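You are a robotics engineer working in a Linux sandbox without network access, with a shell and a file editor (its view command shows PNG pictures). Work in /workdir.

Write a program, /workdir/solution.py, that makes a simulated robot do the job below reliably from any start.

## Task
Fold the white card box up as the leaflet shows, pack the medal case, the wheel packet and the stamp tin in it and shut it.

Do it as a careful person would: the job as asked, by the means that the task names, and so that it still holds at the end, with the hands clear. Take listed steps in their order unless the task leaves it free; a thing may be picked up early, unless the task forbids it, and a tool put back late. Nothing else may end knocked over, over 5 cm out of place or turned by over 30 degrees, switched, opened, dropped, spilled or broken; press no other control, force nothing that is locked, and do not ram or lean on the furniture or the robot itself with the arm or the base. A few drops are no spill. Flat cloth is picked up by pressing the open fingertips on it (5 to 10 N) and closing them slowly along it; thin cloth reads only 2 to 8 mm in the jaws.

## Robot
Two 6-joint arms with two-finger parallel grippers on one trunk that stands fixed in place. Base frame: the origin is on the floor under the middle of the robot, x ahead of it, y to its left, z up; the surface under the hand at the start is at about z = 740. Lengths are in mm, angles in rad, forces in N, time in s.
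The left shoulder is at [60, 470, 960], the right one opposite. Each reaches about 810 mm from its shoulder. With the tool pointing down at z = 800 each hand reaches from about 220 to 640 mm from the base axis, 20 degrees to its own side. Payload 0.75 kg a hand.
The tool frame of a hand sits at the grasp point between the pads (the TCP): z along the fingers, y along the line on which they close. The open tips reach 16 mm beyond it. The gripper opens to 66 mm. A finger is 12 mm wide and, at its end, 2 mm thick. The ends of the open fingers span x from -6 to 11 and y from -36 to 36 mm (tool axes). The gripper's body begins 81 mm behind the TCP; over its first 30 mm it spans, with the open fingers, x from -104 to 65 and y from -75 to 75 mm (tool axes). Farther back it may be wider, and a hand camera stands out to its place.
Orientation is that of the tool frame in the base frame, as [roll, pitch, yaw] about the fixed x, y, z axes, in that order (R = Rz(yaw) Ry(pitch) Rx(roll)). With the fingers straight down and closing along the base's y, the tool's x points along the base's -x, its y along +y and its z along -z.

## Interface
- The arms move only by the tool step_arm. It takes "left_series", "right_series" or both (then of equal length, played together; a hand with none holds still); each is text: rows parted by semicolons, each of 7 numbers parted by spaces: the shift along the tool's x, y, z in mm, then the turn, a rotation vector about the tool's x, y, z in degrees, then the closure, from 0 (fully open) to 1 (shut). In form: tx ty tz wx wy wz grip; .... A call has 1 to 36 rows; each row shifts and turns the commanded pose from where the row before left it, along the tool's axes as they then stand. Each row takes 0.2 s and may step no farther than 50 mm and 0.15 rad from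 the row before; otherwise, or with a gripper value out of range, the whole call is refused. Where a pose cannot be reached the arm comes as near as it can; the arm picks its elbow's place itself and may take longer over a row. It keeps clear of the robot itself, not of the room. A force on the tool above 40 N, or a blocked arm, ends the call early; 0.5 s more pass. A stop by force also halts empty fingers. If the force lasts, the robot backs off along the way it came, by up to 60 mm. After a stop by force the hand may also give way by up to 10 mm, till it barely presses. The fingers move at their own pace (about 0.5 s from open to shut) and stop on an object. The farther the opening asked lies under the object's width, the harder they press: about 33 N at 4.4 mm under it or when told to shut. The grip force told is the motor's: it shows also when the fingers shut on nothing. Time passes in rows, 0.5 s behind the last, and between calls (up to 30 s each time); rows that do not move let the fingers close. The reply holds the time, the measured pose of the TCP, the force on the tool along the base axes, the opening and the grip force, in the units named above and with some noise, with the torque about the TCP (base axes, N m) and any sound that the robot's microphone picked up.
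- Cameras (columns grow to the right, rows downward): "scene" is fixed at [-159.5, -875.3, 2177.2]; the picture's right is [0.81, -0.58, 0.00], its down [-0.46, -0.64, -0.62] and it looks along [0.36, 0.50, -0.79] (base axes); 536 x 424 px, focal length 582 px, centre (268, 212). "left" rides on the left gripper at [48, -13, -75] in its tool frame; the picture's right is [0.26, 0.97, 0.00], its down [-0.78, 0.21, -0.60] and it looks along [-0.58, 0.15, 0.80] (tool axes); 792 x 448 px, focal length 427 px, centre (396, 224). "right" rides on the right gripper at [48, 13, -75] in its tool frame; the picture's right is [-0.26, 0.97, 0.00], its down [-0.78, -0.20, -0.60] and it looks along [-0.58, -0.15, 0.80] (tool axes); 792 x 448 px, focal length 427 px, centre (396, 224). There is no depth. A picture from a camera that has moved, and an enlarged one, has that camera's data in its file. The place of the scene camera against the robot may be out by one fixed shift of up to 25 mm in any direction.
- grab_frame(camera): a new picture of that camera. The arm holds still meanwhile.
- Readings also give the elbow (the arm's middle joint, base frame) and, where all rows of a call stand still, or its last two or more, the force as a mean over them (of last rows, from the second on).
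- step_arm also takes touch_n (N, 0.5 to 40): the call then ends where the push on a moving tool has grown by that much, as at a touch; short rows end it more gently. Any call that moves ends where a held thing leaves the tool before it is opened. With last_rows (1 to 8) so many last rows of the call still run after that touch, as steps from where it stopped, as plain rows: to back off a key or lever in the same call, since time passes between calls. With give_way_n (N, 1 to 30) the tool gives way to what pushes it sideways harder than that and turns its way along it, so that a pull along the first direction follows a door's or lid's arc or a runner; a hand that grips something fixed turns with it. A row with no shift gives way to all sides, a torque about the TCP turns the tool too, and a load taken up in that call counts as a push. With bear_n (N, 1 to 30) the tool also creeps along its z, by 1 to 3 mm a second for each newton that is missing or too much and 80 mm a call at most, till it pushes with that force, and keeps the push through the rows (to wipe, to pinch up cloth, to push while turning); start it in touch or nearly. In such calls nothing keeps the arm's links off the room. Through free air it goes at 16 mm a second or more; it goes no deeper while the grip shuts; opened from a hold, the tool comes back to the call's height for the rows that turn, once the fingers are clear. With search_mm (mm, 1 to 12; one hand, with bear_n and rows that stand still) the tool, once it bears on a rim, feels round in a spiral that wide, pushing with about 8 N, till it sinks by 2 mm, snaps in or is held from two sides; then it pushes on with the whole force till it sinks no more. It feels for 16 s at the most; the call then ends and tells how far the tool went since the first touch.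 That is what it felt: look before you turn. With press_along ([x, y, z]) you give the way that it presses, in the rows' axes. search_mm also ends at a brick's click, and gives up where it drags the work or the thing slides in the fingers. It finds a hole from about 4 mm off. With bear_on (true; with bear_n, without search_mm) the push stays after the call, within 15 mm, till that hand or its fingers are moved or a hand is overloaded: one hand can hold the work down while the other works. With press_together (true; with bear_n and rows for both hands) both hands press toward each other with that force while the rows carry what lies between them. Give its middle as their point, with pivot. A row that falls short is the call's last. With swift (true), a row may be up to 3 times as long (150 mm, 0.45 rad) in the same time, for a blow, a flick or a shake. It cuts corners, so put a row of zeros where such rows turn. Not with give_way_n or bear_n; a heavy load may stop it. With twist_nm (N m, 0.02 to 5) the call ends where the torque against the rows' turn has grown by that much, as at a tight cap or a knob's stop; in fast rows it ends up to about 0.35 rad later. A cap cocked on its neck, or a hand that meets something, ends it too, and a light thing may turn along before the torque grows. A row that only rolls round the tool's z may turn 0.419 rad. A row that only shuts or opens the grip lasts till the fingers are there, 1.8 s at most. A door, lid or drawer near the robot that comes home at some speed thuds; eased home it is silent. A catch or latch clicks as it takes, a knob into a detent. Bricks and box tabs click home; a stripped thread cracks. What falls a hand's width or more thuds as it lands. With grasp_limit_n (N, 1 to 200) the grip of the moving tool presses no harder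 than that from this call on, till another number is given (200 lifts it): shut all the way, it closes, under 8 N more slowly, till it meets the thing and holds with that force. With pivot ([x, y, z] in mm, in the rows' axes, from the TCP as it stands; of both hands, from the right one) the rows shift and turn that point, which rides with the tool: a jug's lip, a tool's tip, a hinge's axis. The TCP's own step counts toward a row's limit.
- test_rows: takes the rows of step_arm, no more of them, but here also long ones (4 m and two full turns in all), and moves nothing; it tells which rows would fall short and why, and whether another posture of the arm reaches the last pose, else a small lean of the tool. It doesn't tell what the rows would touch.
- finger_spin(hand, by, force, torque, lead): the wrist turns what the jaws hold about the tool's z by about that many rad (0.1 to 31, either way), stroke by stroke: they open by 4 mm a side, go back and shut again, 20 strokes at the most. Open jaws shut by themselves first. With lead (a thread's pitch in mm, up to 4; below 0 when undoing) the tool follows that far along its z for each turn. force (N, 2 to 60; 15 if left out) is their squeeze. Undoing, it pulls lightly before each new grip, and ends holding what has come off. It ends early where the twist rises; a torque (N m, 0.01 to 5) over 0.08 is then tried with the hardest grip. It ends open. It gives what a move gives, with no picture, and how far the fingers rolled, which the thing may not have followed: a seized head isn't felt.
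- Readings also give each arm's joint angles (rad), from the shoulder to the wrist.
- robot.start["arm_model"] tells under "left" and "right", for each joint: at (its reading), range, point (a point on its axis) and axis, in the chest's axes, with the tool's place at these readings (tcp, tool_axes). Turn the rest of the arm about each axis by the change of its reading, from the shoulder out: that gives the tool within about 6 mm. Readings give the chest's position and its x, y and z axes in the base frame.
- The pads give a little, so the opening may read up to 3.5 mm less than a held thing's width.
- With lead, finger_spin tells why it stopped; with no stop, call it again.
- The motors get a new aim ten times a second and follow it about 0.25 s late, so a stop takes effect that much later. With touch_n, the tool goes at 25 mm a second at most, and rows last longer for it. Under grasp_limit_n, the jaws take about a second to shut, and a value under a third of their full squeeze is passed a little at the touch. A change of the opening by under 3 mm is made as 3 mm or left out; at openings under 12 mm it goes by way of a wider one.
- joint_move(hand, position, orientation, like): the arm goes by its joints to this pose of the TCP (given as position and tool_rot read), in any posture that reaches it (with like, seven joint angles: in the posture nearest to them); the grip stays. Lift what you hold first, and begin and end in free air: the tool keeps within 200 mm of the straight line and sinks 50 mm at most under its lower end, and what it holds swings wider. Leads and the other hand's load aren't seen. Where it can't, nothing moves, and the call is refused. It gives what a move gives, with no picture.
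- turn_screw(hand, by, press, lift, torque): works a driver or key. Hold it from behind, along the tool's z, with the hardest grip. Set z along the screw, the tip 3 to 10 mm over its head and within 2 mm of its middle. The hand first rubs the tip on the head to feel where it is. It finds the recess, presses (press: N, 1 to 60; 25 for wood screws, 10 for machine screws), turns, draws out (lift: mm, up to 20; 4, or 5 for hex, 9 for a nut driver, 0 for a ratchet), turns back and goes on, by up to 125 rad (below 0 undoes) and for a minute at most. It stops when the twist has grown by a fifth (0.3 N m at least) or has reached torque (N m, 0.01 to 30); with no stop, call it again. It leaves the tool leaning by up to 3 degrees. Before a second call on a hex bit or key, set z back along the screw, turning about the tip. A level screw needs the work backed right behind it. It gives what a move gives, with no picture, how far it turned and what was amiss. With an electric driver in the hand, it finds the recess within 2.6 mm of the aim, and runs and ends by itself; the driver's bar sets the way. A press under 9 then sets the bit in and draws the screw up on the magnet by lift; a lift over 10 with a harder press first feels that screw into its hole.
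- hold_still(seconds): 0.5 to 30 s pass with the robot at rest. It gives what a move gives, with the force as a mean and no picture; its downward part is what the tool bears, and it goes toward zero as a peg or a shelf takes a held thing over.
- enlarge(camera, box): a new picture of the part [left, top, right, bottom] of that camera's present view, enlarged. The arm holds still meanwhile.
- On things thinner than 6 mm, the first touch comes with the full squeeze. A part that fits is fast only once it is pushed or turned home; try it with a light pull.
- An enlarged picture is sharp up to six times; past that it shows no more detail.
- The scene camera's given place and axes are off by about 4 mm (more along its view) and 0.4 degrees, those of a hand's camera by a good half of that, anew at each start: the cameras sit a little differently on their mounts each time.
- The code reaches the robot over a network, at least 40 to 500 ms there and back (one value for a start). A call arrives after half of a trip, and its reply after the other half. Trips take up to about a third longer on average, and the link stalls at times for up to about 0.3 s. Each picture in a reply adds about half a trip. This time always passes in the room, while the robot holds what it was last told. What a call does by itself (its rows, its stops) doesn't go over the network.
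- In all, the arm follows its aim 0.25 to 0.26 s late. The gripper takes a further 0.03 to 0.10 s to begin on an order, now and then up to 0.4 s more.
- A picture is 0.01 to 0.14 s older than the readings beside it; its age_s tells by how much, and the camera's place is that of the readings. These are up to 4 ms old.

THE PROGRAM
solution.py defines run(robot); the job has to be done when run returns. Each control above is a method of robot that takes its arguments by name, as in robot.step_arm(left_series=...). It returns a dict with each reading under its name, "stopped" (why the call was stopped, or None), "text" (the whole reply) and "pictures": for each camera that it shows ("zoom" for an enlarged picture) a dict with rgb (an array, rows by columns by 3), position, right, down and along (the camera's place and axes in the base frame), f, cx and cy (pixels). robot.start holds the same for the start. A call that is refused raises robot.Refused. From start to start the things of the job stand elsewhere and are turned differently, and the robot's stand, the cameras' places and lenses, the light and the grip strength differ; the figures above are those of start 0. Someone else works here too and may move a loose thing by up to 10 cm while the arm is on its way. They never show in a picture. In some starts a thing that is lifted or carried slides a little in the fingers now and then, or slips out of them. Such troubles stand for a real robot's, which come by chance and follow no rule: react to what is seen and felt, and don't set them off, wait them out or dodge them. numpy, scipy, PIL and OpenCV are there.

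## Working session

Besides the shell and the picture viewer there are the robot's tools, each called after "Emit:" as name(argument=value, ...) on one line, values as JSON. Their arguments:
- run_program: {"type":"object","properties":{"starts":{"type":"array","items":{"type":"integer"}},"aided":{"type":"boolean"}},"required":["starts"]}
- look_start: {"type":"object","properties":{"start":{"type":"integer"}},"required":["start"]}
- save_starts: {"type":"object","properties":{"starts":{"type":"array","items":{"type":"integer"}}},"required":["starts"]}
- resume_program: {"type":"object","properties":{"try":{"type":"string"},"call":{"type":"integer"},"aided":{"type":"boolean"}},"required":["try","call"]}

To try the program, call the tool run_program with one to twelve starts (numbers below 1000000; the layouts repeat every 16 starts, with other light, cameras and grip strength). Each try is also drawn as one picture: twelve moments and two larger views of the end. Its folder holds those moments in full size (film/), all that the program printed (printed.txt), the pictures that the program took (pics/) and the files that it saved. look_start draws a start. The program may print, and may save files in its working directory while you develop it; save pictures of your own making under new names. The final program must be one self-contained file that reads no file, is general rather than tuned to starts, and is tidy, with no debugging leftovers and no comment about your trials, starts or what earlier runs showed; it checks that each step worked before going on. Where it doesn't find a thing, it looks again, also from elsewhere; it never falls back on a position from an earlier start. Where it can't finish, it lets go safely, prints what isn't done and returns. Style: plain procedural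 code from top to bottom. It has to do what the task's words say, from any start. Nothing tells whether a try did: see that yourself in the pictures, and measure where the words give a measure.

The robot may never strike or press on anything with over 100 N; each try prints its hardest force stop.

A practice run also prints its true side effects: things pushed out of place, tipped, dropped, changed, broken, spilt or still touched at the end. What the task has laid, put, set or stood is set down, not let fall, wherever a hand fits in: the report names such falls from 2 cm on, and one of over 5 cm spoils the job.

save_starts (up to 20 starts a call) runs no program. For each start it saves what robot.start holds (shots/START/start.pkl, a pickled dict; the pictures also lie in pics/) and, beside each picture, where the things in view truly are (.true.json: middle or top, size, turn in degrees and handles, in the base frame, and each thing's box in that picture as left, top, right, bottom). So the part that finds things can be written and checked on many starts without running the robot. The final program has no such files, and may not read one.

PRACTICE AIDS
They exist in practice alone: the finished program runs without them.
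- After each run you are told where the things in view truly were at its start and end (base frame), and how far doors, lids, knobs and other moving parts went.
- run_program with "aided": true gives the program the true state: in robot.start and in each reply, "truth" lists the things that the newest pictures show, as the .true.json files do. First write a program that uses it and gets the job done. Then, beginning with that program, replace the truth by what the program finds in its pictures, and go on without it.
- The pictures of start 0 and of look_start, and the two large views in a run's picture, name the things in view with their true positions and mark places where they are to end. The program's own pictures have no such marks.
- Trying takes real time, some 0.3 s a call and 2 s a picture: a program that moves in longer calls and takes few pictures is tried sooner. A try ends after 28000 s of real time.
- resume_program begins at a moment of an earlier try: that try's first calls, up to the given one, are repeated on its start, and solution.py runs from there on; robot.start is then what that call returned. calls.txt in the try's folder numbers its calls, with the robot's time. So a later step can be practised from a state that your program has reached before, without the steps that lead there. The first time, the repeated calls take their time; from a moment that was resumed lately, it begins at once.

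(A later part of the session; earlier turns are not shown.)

```bash
cd /workdir; ls runs/112_start316/pics | grep png | tail -42 | head -24 | tr '\n' ' '; python3 - <<'P'
from PIL import Image, ImageDraw
import glob
fs=sorted(glob.glob('runs/112_start316/pics/8[0-4]*.png'))
fs=[f for f in fs if int(f.split('/')[-1][:3])<=838][-6:]
W=Image.new('RGB',(3*528,2*299))
for k,f in enumerate(fs):
    im=Image.open(f).resize((528,299)); ImageDraw.Draw(im).text((5,5),f[-13:-4],fill='red'); W.paste(im,(k%3*528,k//3*299))
W.save('pics/s.png')
P
n=$(grep -n 'fallen t=2457' runs/112_start316/log.txt | cut -d: -f1); sed -n "$n,$((n+22))p" runs/112_start316/log.txt | cut -c1-170; grep -n 'GOODS =' -A2 src/*.py
```

```text
739_left.png 742_left.png 746_left.png 752_left.png 758_left.png 762_left.png 763_right.png 767_right.png 781_left.png 782_right.png 786_right.png 790_right.png 793_right.png 806_left.png 807_right.png 811_right.png 814_right.png 817_right.png 821_right.png 827_right.png 833_right.png 837_left.png 838_right.png 842_left.png  fallen t=2457 [38. -274. 12.] slopes [0. 23. 67.]
  (stamp tin off [-1. 6. -2.])
    2462 l[-108 381 254] e[-1 0 4] 66.0 |
    2464 r[36 -267 106] e[0 -1 1] 65.8 |
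    2466 r[36 -267 42] e[0 0 1] 65.8 |
    2469 r[37 -274 6] e[-1 0 -1] 65.8 |
    2471 r[37 -274 6] e[0 0 -1] 45.4 |
    2474 r[37 -274 32] e[0 1 1] 45.4 |
    2481 r[-34 -24 65] e[0 -4 -1] 45.4 |
    2482 r[-34 -24 65] e[0 -2 -2] 45.4 |
    2484 r[-34 -24 19] e[-2 -2 -5] 45.4 |
    2486 r[-34 -24 9] e[-1 0 1] 45.4 |
    2486 r[-34 -24 9] e[0 0 0] 52.4 |
    2489 r[-34 -24 84] e[0 -1 3] 52.4 |
  (stamp tin off [-8. 1. -0.])
    2494 l[-28 268 268] e[-1 1 2] 66.0 |
    2498 r[29 -119 264] e[-2 -2 3] 66.0 |
  > TRUE w-:95 l:6 b:5
    2508 r[60 -503 254] e[-1 -3 4] 66.0 |
    2511 l[-54 98 175] e[1 -1 1] 66.0 |
    2514 l[-129 24 191] e[-1 -3 2] 66.0 |
    2518 l[-134 -62 191] e[1 0 2] 66.0 |
    2524 l[-108 381 254] e[-1 -1 5] 66.0 |
src/a_base.py:19:GOODS = {'medal case': np.array([54.0, 54, 20]), 'wheel packet': np.array([95.0, 40, 20]),
src/a_base.py-20-         'stamp tin': np.array([75.0, 46, 18])}
src/a_base.py-21-
```

View /workdir/pics/s.png

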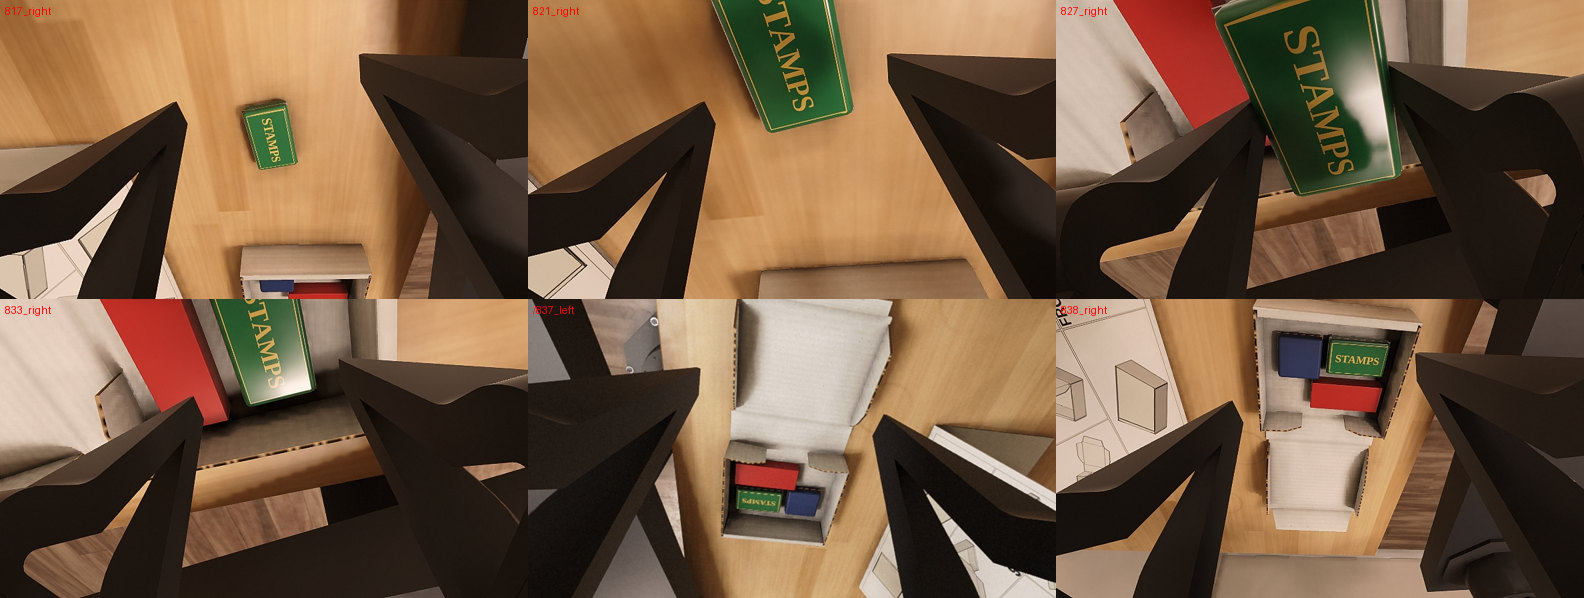

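```bash
cd /workdir; n=$(grep -n 'fallen t=2537' runs/112_start316/log.txt | cut -d: -f1); sed -n "$n,$((n+24))p" runs/112_start316/log.txt | cut -c1-170; python3 - <<'P'
from PIL import Image, ImageDraw
fs=['runs/112_start316/pics/%s.png'%n for n in ('863_left','869_left')]
W=Image.new('RGB',(2*640,362))
for k,f in enumerate(fs):
    im=Image.open(f).resize((640,362)); ImageDraw.Draw(im).text((5,5),f[-13:-4],fill='red'); W.paste(im,(k*640,0))
W.save('pics/s.png')
P
ls tool; cat tool/mk.py | head -60; cat tool/x_rand.py
```

```text
 fallen t=2537 [-35. -22. 15.] slopes [0. -15. 75.]
  (stamp tin off [-0. 9. 2.])
    2548 r[60 -503 254] e[-1 -1 2] 66.0 |
    2553 l[-33 -15 106] e[2 -1 2] 66.0 |
    2555 l[-33 -15 42] e[1 0 0] 66.0 |
    2558 l[-29 -23 6] e[0 -6 16] 64.2 F25 |
    2560 l[-29 -23 6] e[-2 -1 -1] 45.4 |
    2564 l[-29 -23 62] e[-1 -2 1] 45.4 |
    2570 l[-28 -24 55] e[0 -2 1] 45.4 |
    2571 l[-28 -24 55] e[0 -2 1] 45.4 |
    2573 l[-28 -24 19] e[-1 -1 -2] 45.4 |
    2575 l[-28 -24 9] e[0 1 1] 45.4 |
    2576 l[-28 -24 9] e[0 2 -2] 52.4 |
    2578 l[-28 -24 84] e[2 0 2] 52.4 |
    2583 l[-28 268 268] e[-1 2 3] 66.0 |
    2587 r[29 -119 264] e[-1 -3 3] 66.0 |
  > TRUE w-:95 l:6 b:5
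  (wheel packet off [-1. -15. 1.])
  (stamp tin off [-1. 7. -0.])
#31 shut the lid t=2588 
 [c19 from 19, 43 plans 3s]
    2601 r[53 43 116] e[1 -1 3] 7.2 |
    2604 r[53 43 20] e[2 3 6] 7.2 |
    2606 r[53 43 9] e[10 2 10] 7.2 F24 |
    2611 l[-16 322 137] e[-2 2 3] 40.0 |
br.sh
dbg.py
diag.py
dr.sh
dry.py
ds.sh
ed.py
ev.py
fm.sh
gen.py
lib.py
mk.py
ov.py
pl.py
pry.py
py
t.py
t1.py
t2.py
t3.py
t4.py
t5.py
t6.py
t_fit.py
t_lay.py
t_s.py
t_sc.py
t_tab.py
t_tab2.py
t_tab3.py
vis.py
x_99.py
x_draw.py
x_drop.py
x_pry.py
x_pry2.py
x_rand.py
#!/usr/bin/env python3
"""mk.py [final] [from=RUN:N] [key=value ...] [x=EXTRA.py]  -> solution.py (and tool/lib.py)"""
import sys,glob,base64,zlib,pickle,py_compile
src=''.join(open(f).read() for f in sorted(glob.glob('/workdir/src/*.py')))
open('/workdir/tool/lib.py','w').write(src)
if 'lib' in sys.argv: sys.exit()
if 'final' not in sys.argv:
    opts=dict(a.split('=',1) for a in sys.argv[1:])
    src+=open('/workdir/tool/dbg.py').read()
    if 'from' in opts:
        r,st,n=opts.pop('from').split(':'); d='/workdir/runs/%03d_start%s'%(int(r),st); b=open(d+'/state_%s.pkl'%n,'rb').read()
        src+='STATE=%r\n'%base64.b64encode(zlib.compress(b)).decode(); t=pickle.loads(b)['clock']
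        c=[l.split() for l in open(d+'/calls.txt')]; c=[l for l in c if len(l)>3 and l[3] in('step_arm','hold_still','joint_move')]
        print('resume',d.split('/')[-1],min(c,key=lambda l:abs(float(l[1])-t))[:4],t)
    if 'x' in opts: src+=open(opts.pop('x')).read()
    for k,v in opts.items(): src+='DBG[%r]=%s\n'%(k,v)
open('/workdir/solution.py','w').write(src); py_compile.compile('/workdir/solution.py',doraise=True)
_carry2=carry_good; _move2=move; DBG['dropped']=set()
def carry_good(hand,name,Q,middle,end):
    global move
    R,o=box_frame(state['box']); rng=np.random.default_rng(int(abs(middle[0]*1000)))
    if name in DBG['dropped'] or np.linalg.norm(tips(end)-o)>90: return _carry2(hand,name,Q,middle,end)
    DBG['dropped'].add(name)
    if rng.uniform()>0.6: return _carry2(hand,name,Q,middle,end)
    def cut(h,*poses,**k):
        if len(poses)<5: return _move2(h,*poses,**k)
        n=int(rng.integers(9,24)); _move2(h,*poses[:n+1],**k); _move2(h,backed(poses[n],0,GOODS[name][1]+6),loose=True); wait(1)
        raise Trouble('DROPPED at %s'%((tips(poses[n])-o)@R).round())
    move=cut
    try: _carry2(hand,name,Q,middle,end)
    finally: move=_move2
_fit3=fit_box
def fit_box(views):
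    r=_fit3(views)
    if DBG['dropped']: cv2.imwrite('f_%04d.jpg'%state['reply']['clock'],views[-1]['rgb'][20:400,200:600,::-1].astype('u1'))
    return r
_ff=find_fallen
def find_fallen(views,name):
    r=_ff(views,name); t=state['reply']['clock']
    pickle.dump({'views':[slim(v) for v in views],'name':name,**{k:state[k] for k in('errors','box','folds','sight','goods','table','leaflet','way')}},open('fallen_%04d.pkl'%t,'wb'))
    R,o=box_frame(state['box'])
    if r: print(' fallen t=%d'%t,((r[1]-o)@R).round(),'slopes',np.degrees(np.arcsin(r[0][2])).round(),end=' ')
    return r
_dg=draw_good
def draw_good(name,goal,*a):
    print(' draw',(goal[:2]-state['goods'][name][:2]).round(),end=' '); _dg(name,goal,*a)
```

View /workdir/pics/s.png

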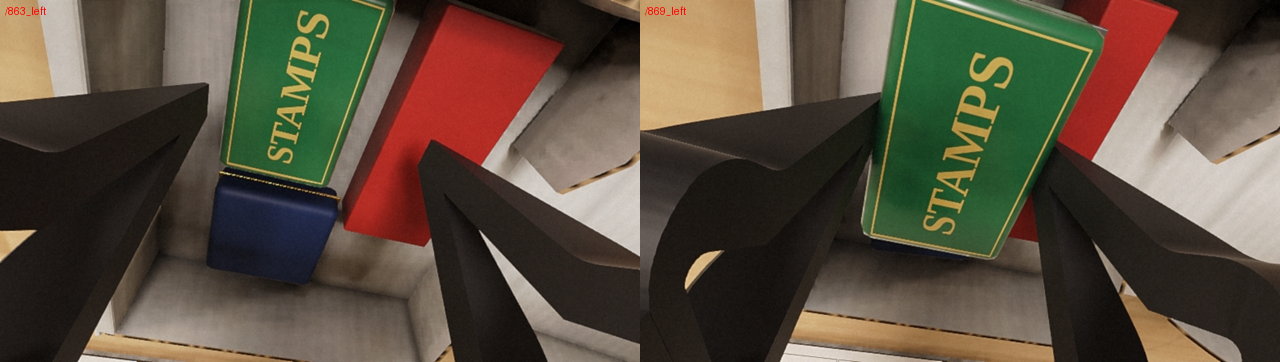

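```bash
cd /workdir; cat tool/dbg.py | cut -c1-240; cat tool/py; cat tool/t6.py | head -30; nproc
```

```text
import pickle, base64, time, zlib, sys
np.set_printoptions(precision=1, suppress=True, linewidth=200)
SHORT={'left side':'side-','right side':'side+','left front ear':'front ear-','right front ear':'front ear+','left back ear':'back ear-','right back ear':'back ear+','front wall':'front','wall top':'top','inner wall':'inner','back wall':'ba
AB={n:''.join(w[0] for w in n.rstrip('+-').split())+n[len(n.rstrip('+-')):] for n in NAMES+['tilt']}; AB.update(flap='fl',tilt='T')
DBG=dict(truth={},n=0,depth=0,skip=0,looks=0,t0=time.time(),shown={},stop=99,cheat=False,verbose=())
import builtins
def log(*a):
    with open('log.txt','a') as f: builtins.print(re.sub(r'(?<=\S) +',' ',' '.join(map(str,a))).replace('[ ','['),file=f)
def print(*a,end='\n'):
    log(*a)
    with open('brief.txt','a') as f: builtins.print(*a,end=end,file=f)
    if DBG.get('echo'): builtins.print(*a,end=end)
class Proxy:
    def __init__(s,r): s.r=r; s.start=r.start; s.Refused=r.Refused
    def __getattr__(s,k):
        def f(**o):
            r=getattr(s.r,k)(**o)
            if k not in('grab_frame','enlarge'): DBG['truth']={}
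            else: DBG['raw']=next(iter(r['pictures'].values()))['rgb']
            for t in r.get('truth',[]): DBG['truth'][SHORT.get(t['name'][15:],t['name'])]=t
            for l in r.get('text','').split('\n'):
                if any(w in l for w in('short by','body','heard')): print('   !t=%.0f'%r['clock'],l[:110])
            if r.get('stopped'): print('   !stop t=%.0f'%r['clock'],r['stopped'][:110])
            return r
        return f
def true_state():
    T=DBG['truth']; f={n:t['now'] for n,t in T.items() if 'now' in t}
    pts=[(n,vec(*t['centre'])) for n,t in T.items() if n in('white card box','front','top','inner','back','lid','flap')]
    if 'white card box' not in T: return None,f
    DBG['last']=T
    b=T['white card box']; yaw=np.radians(b['yaw']); c=vec(*b['centre'])
    f['tilt']=np.degrees(np.arcsin(np.clip((c[2]-741.4)/129.7,0,1))) if c[2]>745 else 0.0
    P=np.array([p for _,p in pts]); L=(P-c)@rot_z(yaw)
    if np.ptp(L[:,1])>150: k=np.polyfit(L[:,1],L[:,0],1); yaw-=k[0]; c=c+k[1]*rot_z(yaw)@X
    B=rot_z(yaw)@rot_x(-np.radians(f['tilt']))
    for sg,k in SIGNS.items():
        for e,m in(('front ear',-1),('back ear',1)):
            if 'side'+sg not in f and e+sg in T: a=m*k*vec(*T[e+sg]['axis'])@B; f['side'+sg]=np.degrees(np.arctan2(a[2],k*a[0]))
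    if 'back' not in f and 'lid' in T and not f['tilt']: a=(vec(*T['lid']['pivot'])-c)@B; f['back']=np.degrees(np.arctan2(a[2],a[1]-81.7))
    c=c-rot_z(yaw)@Y*129.7*(1-np.cos(np.radians(f['tilt'])))
    return vec(c[0],c[1],yaw),f
def to_mine(b):
    t0,m0=state['frame']; d=wrap(m0[2]-t0[2])
    return np.append(m0[:2]+(rot_z(d)@np.append((b-t0)[:2],0))[:2],wrap(b[2]+d))
def ff(*names): T=DBG['truth']; return '/'.join('%.0f'%T[n]['now'] if n in T else '?' for n in names)
def err(h): return np.round((tips(pose_now(h))-tips(pose_aimed(h)))@box_frame(state['box'])[0]).astype(int)
_take_view=take_view
def take_view(*a):
    v=_take_view(*a); v['raw']=DBG.get('raw'); return v
def slim(v): return {**{k:x for k,x in v.items() if k in('name','lens','place','axes','joints')},'png':cv2.imencode('.png',v['raw'])[1]}
_fit_box=globals().get('fit_box')
def fit_box(views):
    prior=(state['box'].copy(),dict(state['folds'])); b,f=true_state(); b=None if b is None else to_mine(b); DBG['looks']+=1
    if views[0]['raw'] is not None and views[0]['raw'].shape[0]>50:
        pickle.dump(dict(views=[slim(v) for v in views],prior=prior,box=b,folds=f,**{k:state.get(k) for k in('errors','goods','leaflet','holder','aim','opening','way','locked')}),open('look_%04d.pkl'%state['reply']['clock'],'wb'))
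    s=''; sc=999
    if DBG['cheat']:
        state['folds'].update(f)
        if b is not None: state['box']=b
        s=' unseen '+' '.join(AB[n] for n in NAMES[1:] if n not in f) if 0<len(f)<15 else ''
    else:
        t=time.time(); sc=_fit_box(views)
        bad=['%s:%.0f'%(AB[n],f[n]) for n in f if abs(f[n]-state['folds'][n])>4 and n not in('top','inner')]
        if 'top' in f and 'inner' in f and abs(f['top']+f['inner']-state['folds']['top']-state['folds']['inner'])>6: bad.append('t+i:%.0f'%(f['top']+f['inner']))
        if b is not None and (np.abs((b-state['box'])[:2]).max()>2.5 or abs(wrap(b[2]-state['box'][2]))>.015): bad.append('box %s'%np.round((state['box']-b)*[1,1,57]))
        s=' TRUE '+' '.join(bad) if bad else ''
    now={**{AB[n]:v for n,v in state['folds'].items()},'x':state['box'][0],'y':state['box'][1],'yaw':np.degrees(state['box'][2])}
    ch={k:v for k,v in now.items() if abs(v-DBG['shown'].get(k,0))>2.5}; DBG['shown'].update(ch)
    print('  >',' '.join('%s=%.0f'%kv for kv in ch.items())+s+(' SCORE %.0f'%sc if sc<450 else ''))
    return sc
def save(tag):
    d={k:v for k,v in state.items() if k not in('robot','reply','views')}; d['clock']=state['reply']['clock']; d['n']=DBG['n']
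    pickle.dump(d,open('state_%s.pkl'%tag,'wb'))
class Halt(BaseException): pass
def stepwise(fn):
    def g(*a,**k):
        if DBG['depth']==0:
            DBG['n']+=1
            if DBG['n']<DBG['skip']: return
            save(DBG['n'])
            if DBG['n']>=DBG['stop']: raise Halt
            if fn.__name__!='insist' or not a[2](): print('#%d %s t=%.0f '%(DBG['n'],a[0] if isinstance(a[0],str) else fn.__name__,state['reply']['clock']),end='')
        DBG['depth']+=1
        try: return fn(*a,**k)
        finally: DBG['depth']-=1
    return g
insist,clear_way,shift_box=stepwise(insist),stepwise(clear_way),stepwise(shift_box)
_arrange=arrange
def arrange(plan):
    costs=[]
    def p():
        r=plan(); costs.append(r[0])
        if sys._getframe(1).f_code.co_name=='arrange': real.append(r[0])
        return r
    real=[]
    t=time.time()
    try: r=_arrange(p)
    finally: print(' [c%.0f%s]'%(real[-1],' from %.0f, %d plans %.0fs'%(costs[0],len(costs),time.time()-t) if len(costs)>1 else ''),end='')
    return r
_play=play
def play(paths,**o):
    try: _play(paths,**o)
    finally:
        if 'frame' in state:
            b,f=true_state(); old=DBG.setdefault('logged',{}); R,o_=box_frame(state['box'])
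            if b is not None: d=to_mine(b)-state['box']; d[2]=wrap(d[2]); d=np.append((np.append(d[:2],0)@R)[:2],57*d[2]); f.update(dx=d[0],dy=d[1],dyaw=d[2])
            ch={k:v for k,v in f.items() if abs(v-old.get(k,0))>1.5}; old.update(ch)
            log('    %.0f'%state['reply']['clock'],*['%s%s e%s %.1f'%(h[0],np.round((tips(pose_aimed(h))-o_)@R).astype(int),err(h),jaws(h))+(lambda F:' F%.0f'%F if F>22 else '')(np.linalg.norm(state['reply'][h+'_ft_force'])) for h in paths]
_seek_good=seek_good
def seek_good(name,*a,**k):
    _seek_good(name,*a,**k); t=DBG['truth'].get(name)
    if t and 'frame' in state:
        m=to_mine(vec(*t['centre'][:2],np.radians(t['yaw']))); g=state['goods'][name]; d=np.append(g[:2]-m[:2],57*wrap((g[3]-m[2])*symmetry(name))/symmetry(name))
        if np.abs(d).max()>3: print('  (%s off %s)'%(name,np.round(d)),end='')
_find_table=find_table
def find_table(views):
    if views[0].get('raw') is not None: pickle.dump(dict(views=[slim(v) for v in views],**{k:state[k] for k in('errors','box','goods','leaflet')}),open('survey.pkl','wb'))
    return _find_table(views)
_calibrate=calibrate
def calibrate(*a):
    v=_calibrate(*a); print('calibrated with %d views'%len(v))
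    if 'truth' in state['robot'].start:
        state['robot'].grab_frame(camera='scene'); state['frame']=(true_state()[0],state['box'].copy())
    return v
_begin,_survey,_run=begin,survey,run
def begin(robot):
    if 'STATE' not in globals(): return _begin(robot)
    state.update(pickle.loads(zlib.decompress(base64.b64decode(STATE)))); state.setdefault('locked',state['n']>13); state.setdefault('packed',set()); state['robot']=robot; state['reply']=robot.start; DBG['skip']=DBG.get('jump',state['n'])
    if 'left_position' not in robot.start: wait(.5)
    DBG['shown']={AB[n]:v for n,v in state['folds'].items()}
def survey():
    if 'STATE' not in globals(): _survey()
def run(robot):
    try: _run(Proxy(robot))
    except Halt: print('halt')
    except Exception:
        import traceback; print(''.join(traceback.format_exc().splitlines(True)[-7:]))
    print('end t=%.0f real %.0f'%(state['reply']['clock'],time.time()-DBG['t0']))
#!/bin/bash
PYTHONPATH=/workdir/tool:$PYTHONPATH OMP_NUM_THREADS=1 exec python3 "$@"
from ev import *
for d in sorted(glob.glob('/workdir/runs/08[28]*')+glob.glob('/workdir/runs/090*')):
    b=open(d+'/brief.txt').read(); m=re.search(r'shut the lid t=(\d+)',b)
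    if not m: continue
    f=[f for f in sorted(glob.glob(d+'/look_*')) if int(f[-8:-4])<=int(m.group(1))][-1]
    D,vs=load(f); state['box']=D['box'] if D['box'] is not None else state['box']; s=[]
    for n in GOODS:
        o0=overhang(n); p,q=max((find_good(v,n) for v in vs),key=lambda e:e[1]); state['goods'][n]=p
        s.append('%.2f %d>%d'%(q,o0,overhang(n)))
    print(d[14:].replace('start',''),*s,sep='  ')
2
```

```bash
cd /workdir; cmp solution.py solution_101.py && echo fallback in place; diff -rq src src_112; cat tool/ev.py; cat tool/ds.sh
```

```text
fallback in place
"""ev.py STRIDE [glob]: fit_box on saved looks -> /tmp/ev.pkl, prints failures"""
import os; os.environ['OMP_NUM_THREADS']=os.environ['OPENBLAS_NUM_THREADS']='1'
from vis import *
import glob,sys,time,lib,functools
cv2.setNumThreads(1)
AB={n:''.join(w[0] for w in n.rstrip('+-').split())+n[len(n.rstrip('+-')):] for n in NAMES+['tilt']}; AB.update(flap='fl',tilt='T')
@functools.cache
def sight(d):
    f=d+'/survey.pkl'
    if not os.path.exists(f): f=sorted(glob.glob('/workdir/runs/*_'+d.split('_')[-1]+'/survey.pkl'))[-1]
    vs=[unslim(v) for v in pickle.load(open(f,'rb'))['views']]
    return {h:past_fingers([v for v in vs if v['name']==h]) for h in HANDS}
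def load(f):
    d=pickle.load(open(f,'rb')); state.update({k:d[k] for k in('errors','goods','leaflet','holder','aim','opening','way')},box=d['prior'][0],folds=dict(d['prior'][1]),sight=sight(os.path.dirname(f)),locked=d.get('locked',d['folds'].get('front',0)>85 or d['folds'].get('inner',0)>80))
    return d,[unslim(v) for v in d['views']]
def summed(f): return {**{k:v for k,v in f.items() if k not in('top','inner')},**({'top':f['top']+f['inner']} if 'top' in f and 'inner' in f else {})}
def one(f):
    d,vs=load(f); t=time.time(); fit_box(vs); return f,d['box'],summed(d['folds']),state['box'],summed(state['folds']),summed(d['prior'][1]),time.time()-t
def line(r,tol=5):
    f,b,T,B,F,P,t=r; s=['%s %.0f>%.0f(%.0f)'%(AB[n],P[n],F[n],T[n]) for n in T if abs(T[n]-F[n])>tol]
    if b is not None:
        e=B-b; e[2]=57*wrap(e[2])
        if np.abs(e[:2]).max()>3.5 or abs(e[2])>1.3: s.append('box%s'%np.round(e).astype(int))
    return ' '.join(s)
if __name__=='__main__':
    import multiprocessing as mp
    fs=sorted(f for g in (sys.argv[2:] or ['08*/look_*']) for f in glob.glob('/workdir/runs/'+g)); fs=[f for f in fs if '/075' not in f][::int(sys.argv[1])]
    R=mp.Pool(2).map(one,fs,4); pickle.dump(R,open('/tmp/ev.pkl','wb'))
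    bad=[(r[0][14:-4].replace('start','').replace('look_',''),line(r)) for r in R if line(r)]
    for b in bad[:int(os.environ.get('N',30))]: print(*b)
    print(len(bad),'of',len(R),'time %.1f'%np.mean([r[-1] for r in R]))
    print(*['%s %.1f±%.1f'%(AB[n],np.median(e),np.percentile(np.abs(e-np.median(e)),90)) for n in FOLDS for e in [np.array([r[4][n]-r[2][n] for r in R if n in r[2] and (r[2][n]>5 or n=='back')] or [0])]],sep='; ')
#!/bin/bash
cd /workdir/tool
./dr.sh "$@" > /tmp/ds.txt
python3 - <<'P'
import re
for l in open('/tmp/ds.txt'):
    c=[int(x) for x in re.findall(r'\[c(\d+)',l)]; n=re.findall(r'layout (\w+?)#',l+'#')
    bad=re.findall(r'(?:Trying|Stopped|Traceback|\w+Error)[^#*\[]{0,110}',l)
    print('%s c%d *%d%s'%(n[0] if n else l[:20],max(c,default=0),l.count('*'),'' if 'calls' in l else ' CUT'),*dict.fromkeys(bad),end='\n' if bad else ' | ')
P
```

```bash
cd /workdir/tool; cat > t7.py <<'P'
from ev import *
import multiprocessing as mp
def go(d):
    b=open(d+'/brief.txt').read(); m=re.search(r'shut the lid t=(\d+)',b)
    if not m: return ''
    f=[f for f in sorted(glob.glob(d+'/look_*')) if int(f[-8:-4])<=int(m.group(1))][-1]
    D,vs=load(f); fit_box(vs); s=[]; t=time.time()
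    for n in GOODS:
        r=find_fallen(vs,n); q=[find_good(v,n)[1] for v in vs]
        s.append('%s q%.2f/%.2f'%('none' if not r else '%+.0f'%(block_corners(n,*r)[:,2].max()-TABLE-GOODS[n][2]),*q))
    return d[14:].replace('start','')+'  '+'  '.join(s)+'  %.0fs'%(time.time()-t)
if __name__=='__main__':
    ds=sorted(glob.glob('/workdir/runs/088*')+glob.glob('/workdir/runs/112*'))
    print(*mp.Pool(2).map(go,ds),sep='\n')
P
timeout 550 ./py t7.py
```

```text
088_48  +24 q0.80/0.85  +10 q0.90/0.95  +19 q0.89/0.90  3s
088_50  +13 q0.80/0.91  +13 q0.95/0.95  +8 q0.93/0.96  3s
088_52  +25 q0.78/0.93  +15 q0.95/0.96  +14 q0.93/0.97  3s
088_53  +24 q0.85/0.86  +12 q0.96/0.95  +11 q0.95/0.96  2s
088_54  +26 q0.90/0.87  +8 q0.94/0.96  +20 q0.89/0.94  3s
088_57  +3 q0.91/0.93  +10 q0.96/0.96  +8 q0.94/0.95  3s
088_59  +24 q0.89/0.84  +13 q0.95/0.94  +19 q0.95/0.93  3s
088_61  +24 q0.82/0.89  +16 q0.95/0.93  +23 q0.98/0.88  3s
088_62  +22 q0.90/0.86  +16 q0.98/0.95  +19 q0.96/0.90  3s
088_72  +8 q0.74/0.90  +11 q0.93/0.95  +12 q0.89/0.98  3s
112_312  +14 q0.79/0.95  +15 q0.93/0.96  +11 q0.92/0.95  3s
112_313  +9 q0.87/0.85  +9 q0.96/0.97  +13 q0.96/0.94  3s
112_314  +29 q0.83/0.88  +12 q0.95/0.94  +19 q0.93/0.95  2s
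112_315  +21 q0.85/0.87  +15 q0.93/0.95  +21 q0.94/0.94  3s
112_316  +24 q0.85/0.96  +27 q0.93/0.85  +35 q0.60/1.00  3s
112_317  +28 q0.82/0.88  +14 q0.96/0.93  +19 q0.89/0.94  2s
112_318  +31 q0.70/0.84  +11 q0.92/0.94  +14 q0.90/0.91  3s
112_319  +21 q0.68/0.85  +25 q0.91/0.84  +15 q0.92/0.91  3s
112_320  +31 q0.81/0.90  +15 q0.95/0.96  +12 q0.89/0.92  3s
112_321  +21 q0.84/0.84  +10 q0.93/0.95  +25 q0.80/0.89  3s
```

```bash
cd /workdir/tool; cat > t7.py <<'P'
from ev import *
import multiprocessing as mp
def go(d):
    b=open(d+'/brief.txt').read(); m=re.search(r'shut the lid t=(\d+)',b)
    if not m: return ''
    f=[f for f in sorted(glob.glob(d+'/look_*')) if int(f[-8:-4])<=int(m.group(1))][-1]
    D,vs=load(f); fit_box(vs); s=[]; R,o=box_frame(state['box'])
    for n in GOODS:
        r=[find_good(v,n) for v in vs]; oh=[]
        for p,q in r: state['goods'][n]=p; oh.append(overhang(n))
        s.append('d%s oh%d/%d'%(((r[0][0]-r[1][0])[:3]@R)[:2].round().astype(int),*oh))
    cv2.imwrite('/tmp/v_%s.png'%d[-3:],vs[1]['rgb'][0:260,250:550,::-1].astype('u1'))
    return d[14:].replace('start','')+'  '+'  '.join(s)
if __name__=='__main__':
    ds=sorted(glob.glob('/workdir/runs/088*')+glob.glob('/workdir/runs/112*'))
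    print(*mp.Pool(2).map(go,ds),sep='\n')
    I=[cv2.imread('/tmp/v_%d.png'%k) for k in range(312,322)]
    cv2.imwrite('/workdir/pics/s.png',np.vstack([np.hstack(I[:5]),np.hstack(I[5:])]))
P
timeout 550 ./py t7.py
```

```text
088_48  d[-2  2] oh-8/-4  d[ 5 -7] oh-11/-4  d[ 3 -5] oh-15/-13
088_50  d[3 0] oh-3/-8  d[  3 -11] oh-2/0  d[ 5 -2] oh-8/-3
088_52  d[ 1 -4] oh-2/-6  d[  2 -11] oh-12/-10  d[ 4 -4] oh-5/-2
088_53  d[ 2 -9] oh0/-11  d[  4 -11] oh-2/1  d[ 4 -4] oh-7/-2
088_54  d[ 4 -7] oh-4/-7  d[ 5 -8] oh-6/0  d[  4 -14] oh-10/-8
088_57  d[ 5 -2] oh-9/-6  d[  5 -10] oh-6/-10  d[ 3 -6] oh-5/-8
088_59  d[ 2 -1] oh-9/-12  d[ 5 -8] oh-10/-6  d[ 3 -7] oh-7/-5
088_61  d[0 1] oh-8/-7  d[ 5 -9] oh-6/-1  d[  3 -15] oh-5/-5
088_62  d[ 2 -5] oh-6/-11  d[ 5 -8] oh-10/-6  d[ 5 -4] oh-10/-5
088_72  d[ 5 -4] oh2/-4  d[ 3 -9] oh-7/-4  d[ 2 -4] oh-9/-7
112_312  d[ 3 -1] oh-4/-10  d[ 6 -9] oh-12/-6  d[ 2 -5] oh-5/-4
112_313  d[ 5 -3] oh-11/-3  d[ 1 -8] oh-5/-6  d[ 2 -7] oh-5/-6
112_314  d[ 0 -5] oh-7/-9  d[  5 -11] oh-6/-2  d[ 2 -7] oh-8/-6
112_315  d[ 1 -2] oh-7/-8  d[  6 -10] oh-7/-2  d[  4 -10] oh-4/0
112_316  d[  6 -16] oh-1/-10  d[  5 -21] oh-4/1  d[  2 -46] oh17/-6
112_317  d[  6 -17] oh-2/-18  d[  5 -10] oh-12/-8  d[  4 -11] oh-4/-1
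112_318  d[ 1 -3] oh-2/-9  d[ 5 -7] oh-5/-1  d[ 2 -5] oh-10/-9
112_319  d[ 7 -8] oh2/-12  d[ 13 -18] oh-16/-1  d[ 3 -4] oh-7/-6
112_320  d[  1 -18] oh0/-5  d[  4 -10] oh-6/-4  d[ 1 -9] oh-5/-4
112_321  d[ 4 -1] oh11/4  d[  4 -10] oh-1/1  d[4 0] oh-3/0
```

View /workdir/pics/s.png

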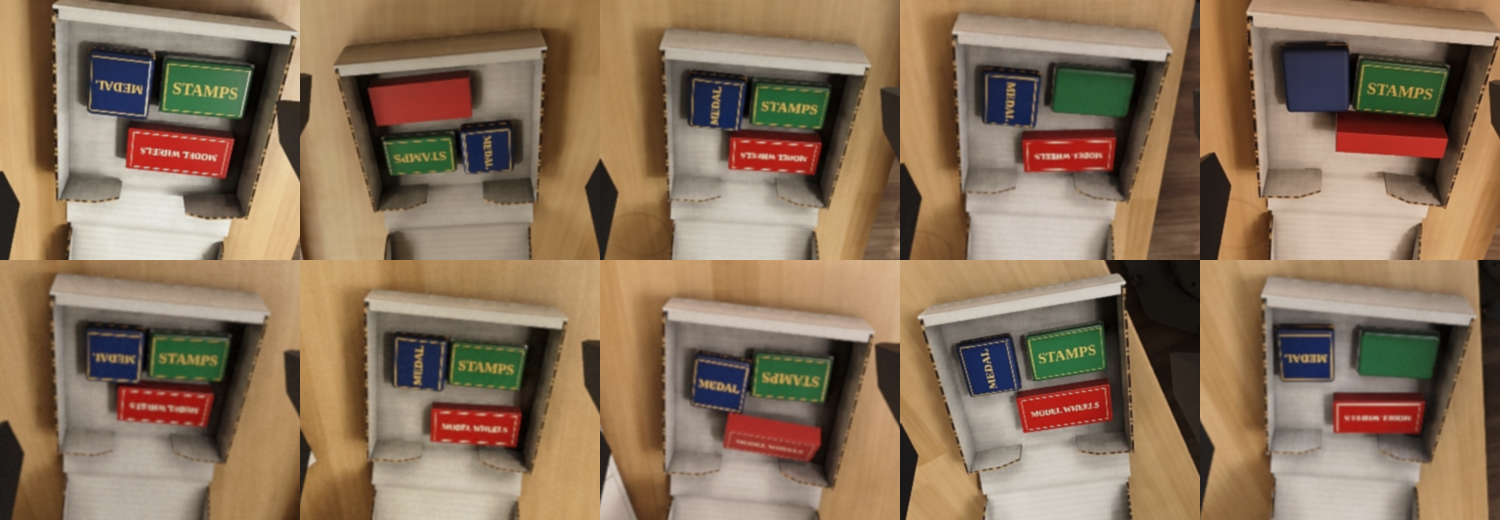

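```bash
cd /workdir; for s in 319 315 313 314 312; do echo == $s; sed -n '/pack the medal/,$p' runs/112_start$s/brief.txt | cut -c1-200; done; cd tool; cat > t8.py <<'P'
from ev import *
import multiprocessing as mp
def go(f):
    d=pickle.load(open(f,'rb')); state.update({k:v for k,v in d.items() if k not in('views','name')},holder=None,locked=True)
    vs=[unslim(v) for v in d['views']]; R,o=box_frame(state['box']); s=[]
    if np.abs((state['goods'][d['name']][:3]-o)@R)[:2].max()>80: return ''
    for n in GOODS:
        if np.abs((state['goods'][n][:3]-o)@R)[:2].max()>80: continue
        r=find_fallen(vs,n)
        s.append('%s%s %s'%('*'*(n==d['name']),n[:5],'none' if not r else '%+.0f z%.0f tilt%.0f'%(block_corners(n,*r)[:,2].max()-TABLE-GOODS[n][2],r[1][2]-TABLE,np.degrees(np.arccos(abs(r[0][2,2]))))))
    return f[14:].replace('start','')+' %d  '%len(vs)+'  '.join(s)+'\n'
if __name__=='__main__':
    print(*mp.Pool(2).map(go,sorted(glob.glob('/workdir/runs/112*/fallen*'))),sep='')
P
timeout 500 ./py t8.py
```

```text
== 319
 [c9 from 19, 33 plans 84s]#22 pack the medal case t=2210   (medal case off [-6.  0. -3.])Trying to pack the medal case: DROPPED at [ 102. -129.   75.].
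  > 
 fallen t=2307 [ 109. -123.    7.] slopes [15.  5. 75.]   (medal case off [-3. -4. -1.])  > 
#24 pack the wheel packet t=2357    !t=2392 heard: thud
Trying to pack the wheel packet: DROPPED at [-123.  234.  203.].
  > 
 fallen t=2434 [-125.  235.   11.] slopes [ 0. -2. 88.]   > b=12 l=48 fl=57 be+=94 x=471 y=-148 yaw=-2
  > 
 fallen t=2566 [-82. 164.  12.] slopes [ 0.  2. 88.]  draw [-14.  21.]   > y=-151
  > b=17 x=476
#26 pack the stamp tin t=2670   (stamp tin off [-3.  0. -1.])  > 
  (medal case off [-2. -2. -4.])  (wheel packet off [  6. -15.   5.])  (stamp tin off [ 1. -4. -4.])#31 shut the lid t=2723   > l=42 x=362 y=-17 yaw=-12
 [c27 from inf, 182 plans 66s]  > b=38 l=18 fl=52 TRUE l:23
  > b=88 l=94 w+=58 w-=62 fl=69 TRUE be-:90 fl:85 w-:93
end t=2995 real 5475
== 315
#22 pack the medal case t=2131 Trying to pack the medal case: DROPPED at [  72. -210.   32.].
  > l=9 w-=94 fl=51 TRUE l:15
 fallen t=2223 [  69. -214.    9.] slopes [ 9. -0. 81.]   (medal case off [ 1. -0. -5.])  > b=33 x=360 y=46
#24 pack the wheel packet t=2270   (wheel packet off [-4.  1. -0.])Trying to pack the wheel packet: DROPPED at [ 24. 102. 124.].
  > b=26
 fallen t=2377 [22. 96. 24.] slopes [  0. -18.  72.]   > 
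 fallen t=2451 [ 50. 412.   8.] slopes [ 0.  0. 90.]   (wheel packet off [-3.  3.  0.])  (wheel packet off [ 9.  0. -1.])  > 
#26 pack the stamp tin t=2504 Trying to pack the stamp tin: DROPPED at [ 43. -92.  75.].
  > 
 fallen t=2598 [  63. -142.    9.] slopes [ 9.  1. 81.]   (stamp tin off [2. 0. 3.])  > 
  (wheel packet off [-3.  4. -0.])  (stamp tin off [-3.  2. -2.])#31 shut the lid t=2646   > b=88 l=95 w-=61 fl=70 y=42 TRUE fl:85 w-:92
end t=2769 real 4921
== 313
#22 pack the medal case t=1895 Trying to pack the medal case: DROPPED at [-45.  25.  65.].
  > 
 fallen t=1990 [-40.  27.  11.] slopes [-18.   1.  72.]   > be-=89
#24 pack the wheel packet t=2036 Trying to pack the wheel packet: DROPPED at [  9. -87.  74.].
  > 
 fallen t=2133 [  30. -132.   11.] slopes [ 0. -5. 85.]   > l=10 y=-54
#26 pack the stamp tin t=2188   > be+=92
  (medal case off [ -5.   1. -14.])  (wheel packet off [ 1. -3.  1.])  (stamp tin off [-3.  3.  0.])#31 shut the lid t=2248   > b=88 l=95 w+=61 w-=68 fl=68 be-=84 TRUE fl:85 be-:89 w+:93
end t=2374 real 4297
== 314
#22 pack the medal case t=2177   > 
#24 pack the wheel packet t=2235    !t=2271 heard: thud
Trying to pack the wheel packet: DROPPED at [-61. 235. 213.].
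  > b=42 l=8 fl=54 TRUE l:15 b:37
 fallen t=2311 [-76. 250.  11.] slopes [-1. -1. 88.]  draw [11. 44.]   >  TRUE l:15 b:36
  >  TRUE l:15 b:36
#26 pack the stamp tin t=2429 Trying to pack the stamp tin: DROPPED at [ 101. -287.   23.].
  >  TRUE l:15 b:36
 fallen t=2501 [  98. -291.   13.] slopes [ 1. 21. 69.] Trying to pack the stamp tin: the stamp tin does not come up in the fingers.
  >  TRUE l:15 b:36
 fallen t=2569 [ 103. -290.   12.] slopes [ 0. 20. 70.]   (stamp tin off [-5.  1. -1.])  >  TRUE l:15 b:36
  (medal case off [-1.  3. -3.])  (wheel packet off [-1. -7.  1.])  (stamp tin off [-2.  4. -2.])#31 shut the lid t=2615   > b=88 l=94 w-=62 fl=70 y=47 TRUE be-:90 fl:85 w-:93
end t=2739 real 4930
== 312
 [c9 from 18, 33 plans 87s]#22 pack the medal case t=2117   (medal case off [-4. -2.  6.])Trying to pack the medal case: DROPPED at [ 144. -179.   24.].
  > 
 fallen t=2190 [ 148. -182.   12.] slopes [-18.   0.  72.]   (medal case off [ 0. -3.  1.])  (medal case off [-4.  0.  1.])  > 
#24 pack the wheel packet t=2236   (wheel packet off [-6. -0.  2.])Trying to pack the wheel packet: DROPPED at [  8. 195. 205.].
  > b=0 l=0
 fallen t=2342 [ 14. 193.  14.] slopes [ 0.  7. 83.]   (wheel packet off [4. 3. 0.])  > b=4 l=3 fl=47 be-=82
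#26 pack the stamp tin t=2394   (stamp tin off [-5. -2. -1.])  > b=0 l=9
  (medal case off [-1. -2. -5.])#31 shut the lid t=2449   > w-=100 x=370 y=18 TRUE w-:93 l:5 b:5
 [c18 from inf, 157 plans 92s]  > b=32 l=15 w-=93 be-=86
  > b=88 l=94 w+=59 w-=60 fl=69 y=14 yaw=-10 TRUE fl:85 w-:93 w+:93
end t=2718 real 5053
112_313/fallen_1990.pkl 6  *medal +10 z11 tilt18
112_316/fallen_2147.pkl 6  *medal +5 z12 tilt5
112_316/fallen_2537.pkl 6  medal +6 z13 tilt6  wheel +8 z16 tilt3  *stamp +11 z15 tilt15
112_317/fallen_2125.pkl 6  *medal +10 z13 tilt16
112_318/fallen_2379.pkl 6  medal +16 z16 tilt24  *wheel +5 z14 tilt1
112_318/fallen_2515.pkl 6  medal +15 z15 tilt24  *wheel +7 z15 tilt4
112_318/fallen_2633.pkl 6  medal +15 z15 tilt23  *wheel +4 z14 tilt2
112_320/fallen_2230.pkl 6  *medal +6 z12 tilt11
112_321/fallen_2341.pkl 6  medal +8 z13 tilt12  *wheel +6 z15 tilt2
112_321/fallen_2485.pkl 6  medal +2 z10 tilt5  wheel +13 z17 tilt15  *stamp +12 z16 tilt15
112_321/fallen_2579.pkl 6  medal +19 z19 tilt22  wheel +8 z16 tilt8  *stamp +19 z19 tilt25
112_321/fallen_2654.pkl 6  medal +8 z13 tilt10  wheel +4 z14 tilt0  *stamp +6 z11 tilt9
```

```bash
cd /workdir; sh() { n=$(grep -n "fallen t=$2" runs/112_start$1/log.txt | cut -d: -f1); echo == $1; sed -n "$((n+$3)),$((n+$4))p" runs/112_start$1/log.txt | cut -c1-130; }; sh 316 2403 1 9; sh 314 2501 1 10; sh 319 2434 1 16; sh 319 2566 14 52
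```

```text
== 316
    2406 l[-108 381 254] e[-1 -1 4] 66.0 |
    2408 r[56 -268 115] e[-3 -2 0] 60.1 |
    2410 r[56 -268 45] e[-2 1 1] 60.1 |
    2413 r[41 -271 9] e[4 0 3] 59.1 |
    2419 r[41 -271 9] e[3 0 0] 39.8 |
Trying to pack the stamp tin: the fingers do not hold the stamp tin.
    2421 r[43 -271 9] e[-6 0 3] 59.5 F23 |
    2423 r[55 -269 42] e[0 0 1] 61.8 |
    2426 r[66 -267 89] e[1 -1 0] 61.8 |
== 314
    2505 l[-101 388 254] e[0 0 3] 65.9 |
    2510 r[106 -281 116] e[-1 -2 1] 59.9 |
    2513 r[106 -281 46] e[0 -1 1] 59.9 |
    2516 r[100 -294 9] e[1 3 3] 59.4 |
    2521 r[100 -294 9] e[1 2 2] 45.9 |
    2525 r[100 -294 35] e[0 0 1] 28.4 |
    2526 r[100 -294 9] e[2 3 10] 0.0 F24 |
Trying to pack the stamp tin: the stamp tin does not come up in the fingers.
    2528 r[102 -291 18] e[3 1 6] 22.1 |
    2530 r[106 -282 51] e[1 0 0] 22.1 |
== 319
    2442 r[7 -442 254] e[-4 2 3] 66.0 |
    2445 l[-123 238 108] e[2 3 0] 66.0 |
    2448 l[-123 238 44] e[2 2 2] 66.0 |
    2451 l[-126 235 8] e[2 -1 -2] 65.8 |
    2453 l[-126 235 8] e[3 -2 -2] 39.3 |
    2458 l[-126 235 64] e[-2 3 -4] 39.1 |
    2466 l[-20 33 67] e[-1 2 -6] 39.1 | l=61 b=25 fl=51 be+=94 dx=78 dy=-107 dyaw=9
    2467 l[-25 33 67] e[-1 -1 0] 39.1 | dy=-109
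    2470 l[-25 33 21] e[0 -3 1] 39.1 | b=16 fl=58 dx=83 dy=-114
    2471 l[-25 33 11] e[1 -2 2] 39.1 | l=64 b=10 dx=85 dy=-117
    2472 l[-25 33 11] e[2 -2 1] 46.1 |
    2475 l[-25 33 86] e[0 2 1] 46.1 | l=46 b=13
    2477 r[7 -442 254] e[-4 2 3] 66.0 |
    2481 l[-165 105 208] e[1 1 1] 66.0 |
    2486 l[-28 235 318] e[-1 1 -1] 66.0 |
    2490 r[28 -156 318] e[0 0 -1] 66.0 |
== 319
    2636 r[-104 191 9] e[0 4 2] 66.0 |
    2638 r[-104 191 9] e[1 5 3] 41.0 |
    2641 r[-104 191 25] e[-2 2 1] 40.8 |
    2649 r[-25 33 68] e[-3 2 3] 40.8 | b=18
    2650 r[-27 33 68] e[-1 1 2] 40.8 |
    2653 r[-27 33 22] e[-1 2 3] 40.6 |
    2654 r[-27 33 12] e[4 7 10] 41.3 |
    2656 r[-27 33 12] e[4 7 9] 46.4 |
    2659 r[-27 33 87] e[0 0 -4] 46.4 |
    2664 l[-72 208 225] e[-4 -3 0] 66.0 |
    2668 r[15 -122 325] e[8 -3 3] 66.0 |
  > b=17 x=476
#26 pack the stamp tin t=2670 
    2680 l[-163 596 254] e[1 -1 -1] 66.0 | dx=-2
    2685 r[-26 -291 106] e[2 -2 0] 66.0 |
    2687 r[-26 -291 42] e[0 -3 -1] 66.0 |
  (stamp tin off [-3. 0. -1.])
    2690 r[-26 -291 6] e[0 0 1] 66.0 |
    2692 r[-26 -291 6] e[-2 0 0] 45.2 |
    2696 r[-26 -291 32] e[1 1 2] 45.2 |
    2703 r[-28 -24 65] e[1 -1 -2] 45.2 |
    2704 r[-33 -24 65] e[1 4 0] 45.2 |
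    2706 r[-33 -24 19] e[-2 2 -2] 45.2 |
    2708 r[-33 -24 9] e[1 1 1] 45.2 |
    2709 r[-33 -24 9] e[1 1 0] 52.3 |
    2712 r[-33 -24 84] e[2 2 1] 52.3 |
    2716 l[-72 207 227] e[-5 -3 1] 66.0 |
    2722 r[14 -125 322] e[3 4 2] 66.0 |
  > 
  (medal case off [-2. -2. -4.])
  (wheel packet off [6. -15. 5.])
  (stamp tin off [1. -4. -4.])
#31 shut the lid t=2723 
    2739 l[-51 158 236] e[-2 0 0] 40.0 |
    2741 l[-37 166 199] e[-2 0 1] 40.0 F22 |
    2743 l[-2 185 170] e[2 1 -3] 40.0 |
    2744 l[-2 185 170] e[2 2 -6] 2.0 | l=50 b=14
    2750 l[-88 314 170] e[3 0 0] 2.0 | l=41 b=22 dx=-117 dy=131 dyaw=-10
    2751 l[-2 185 170] e[3 -1 2] 40.0 | b=18 dx=3 dy=-0 dyaw=0
```

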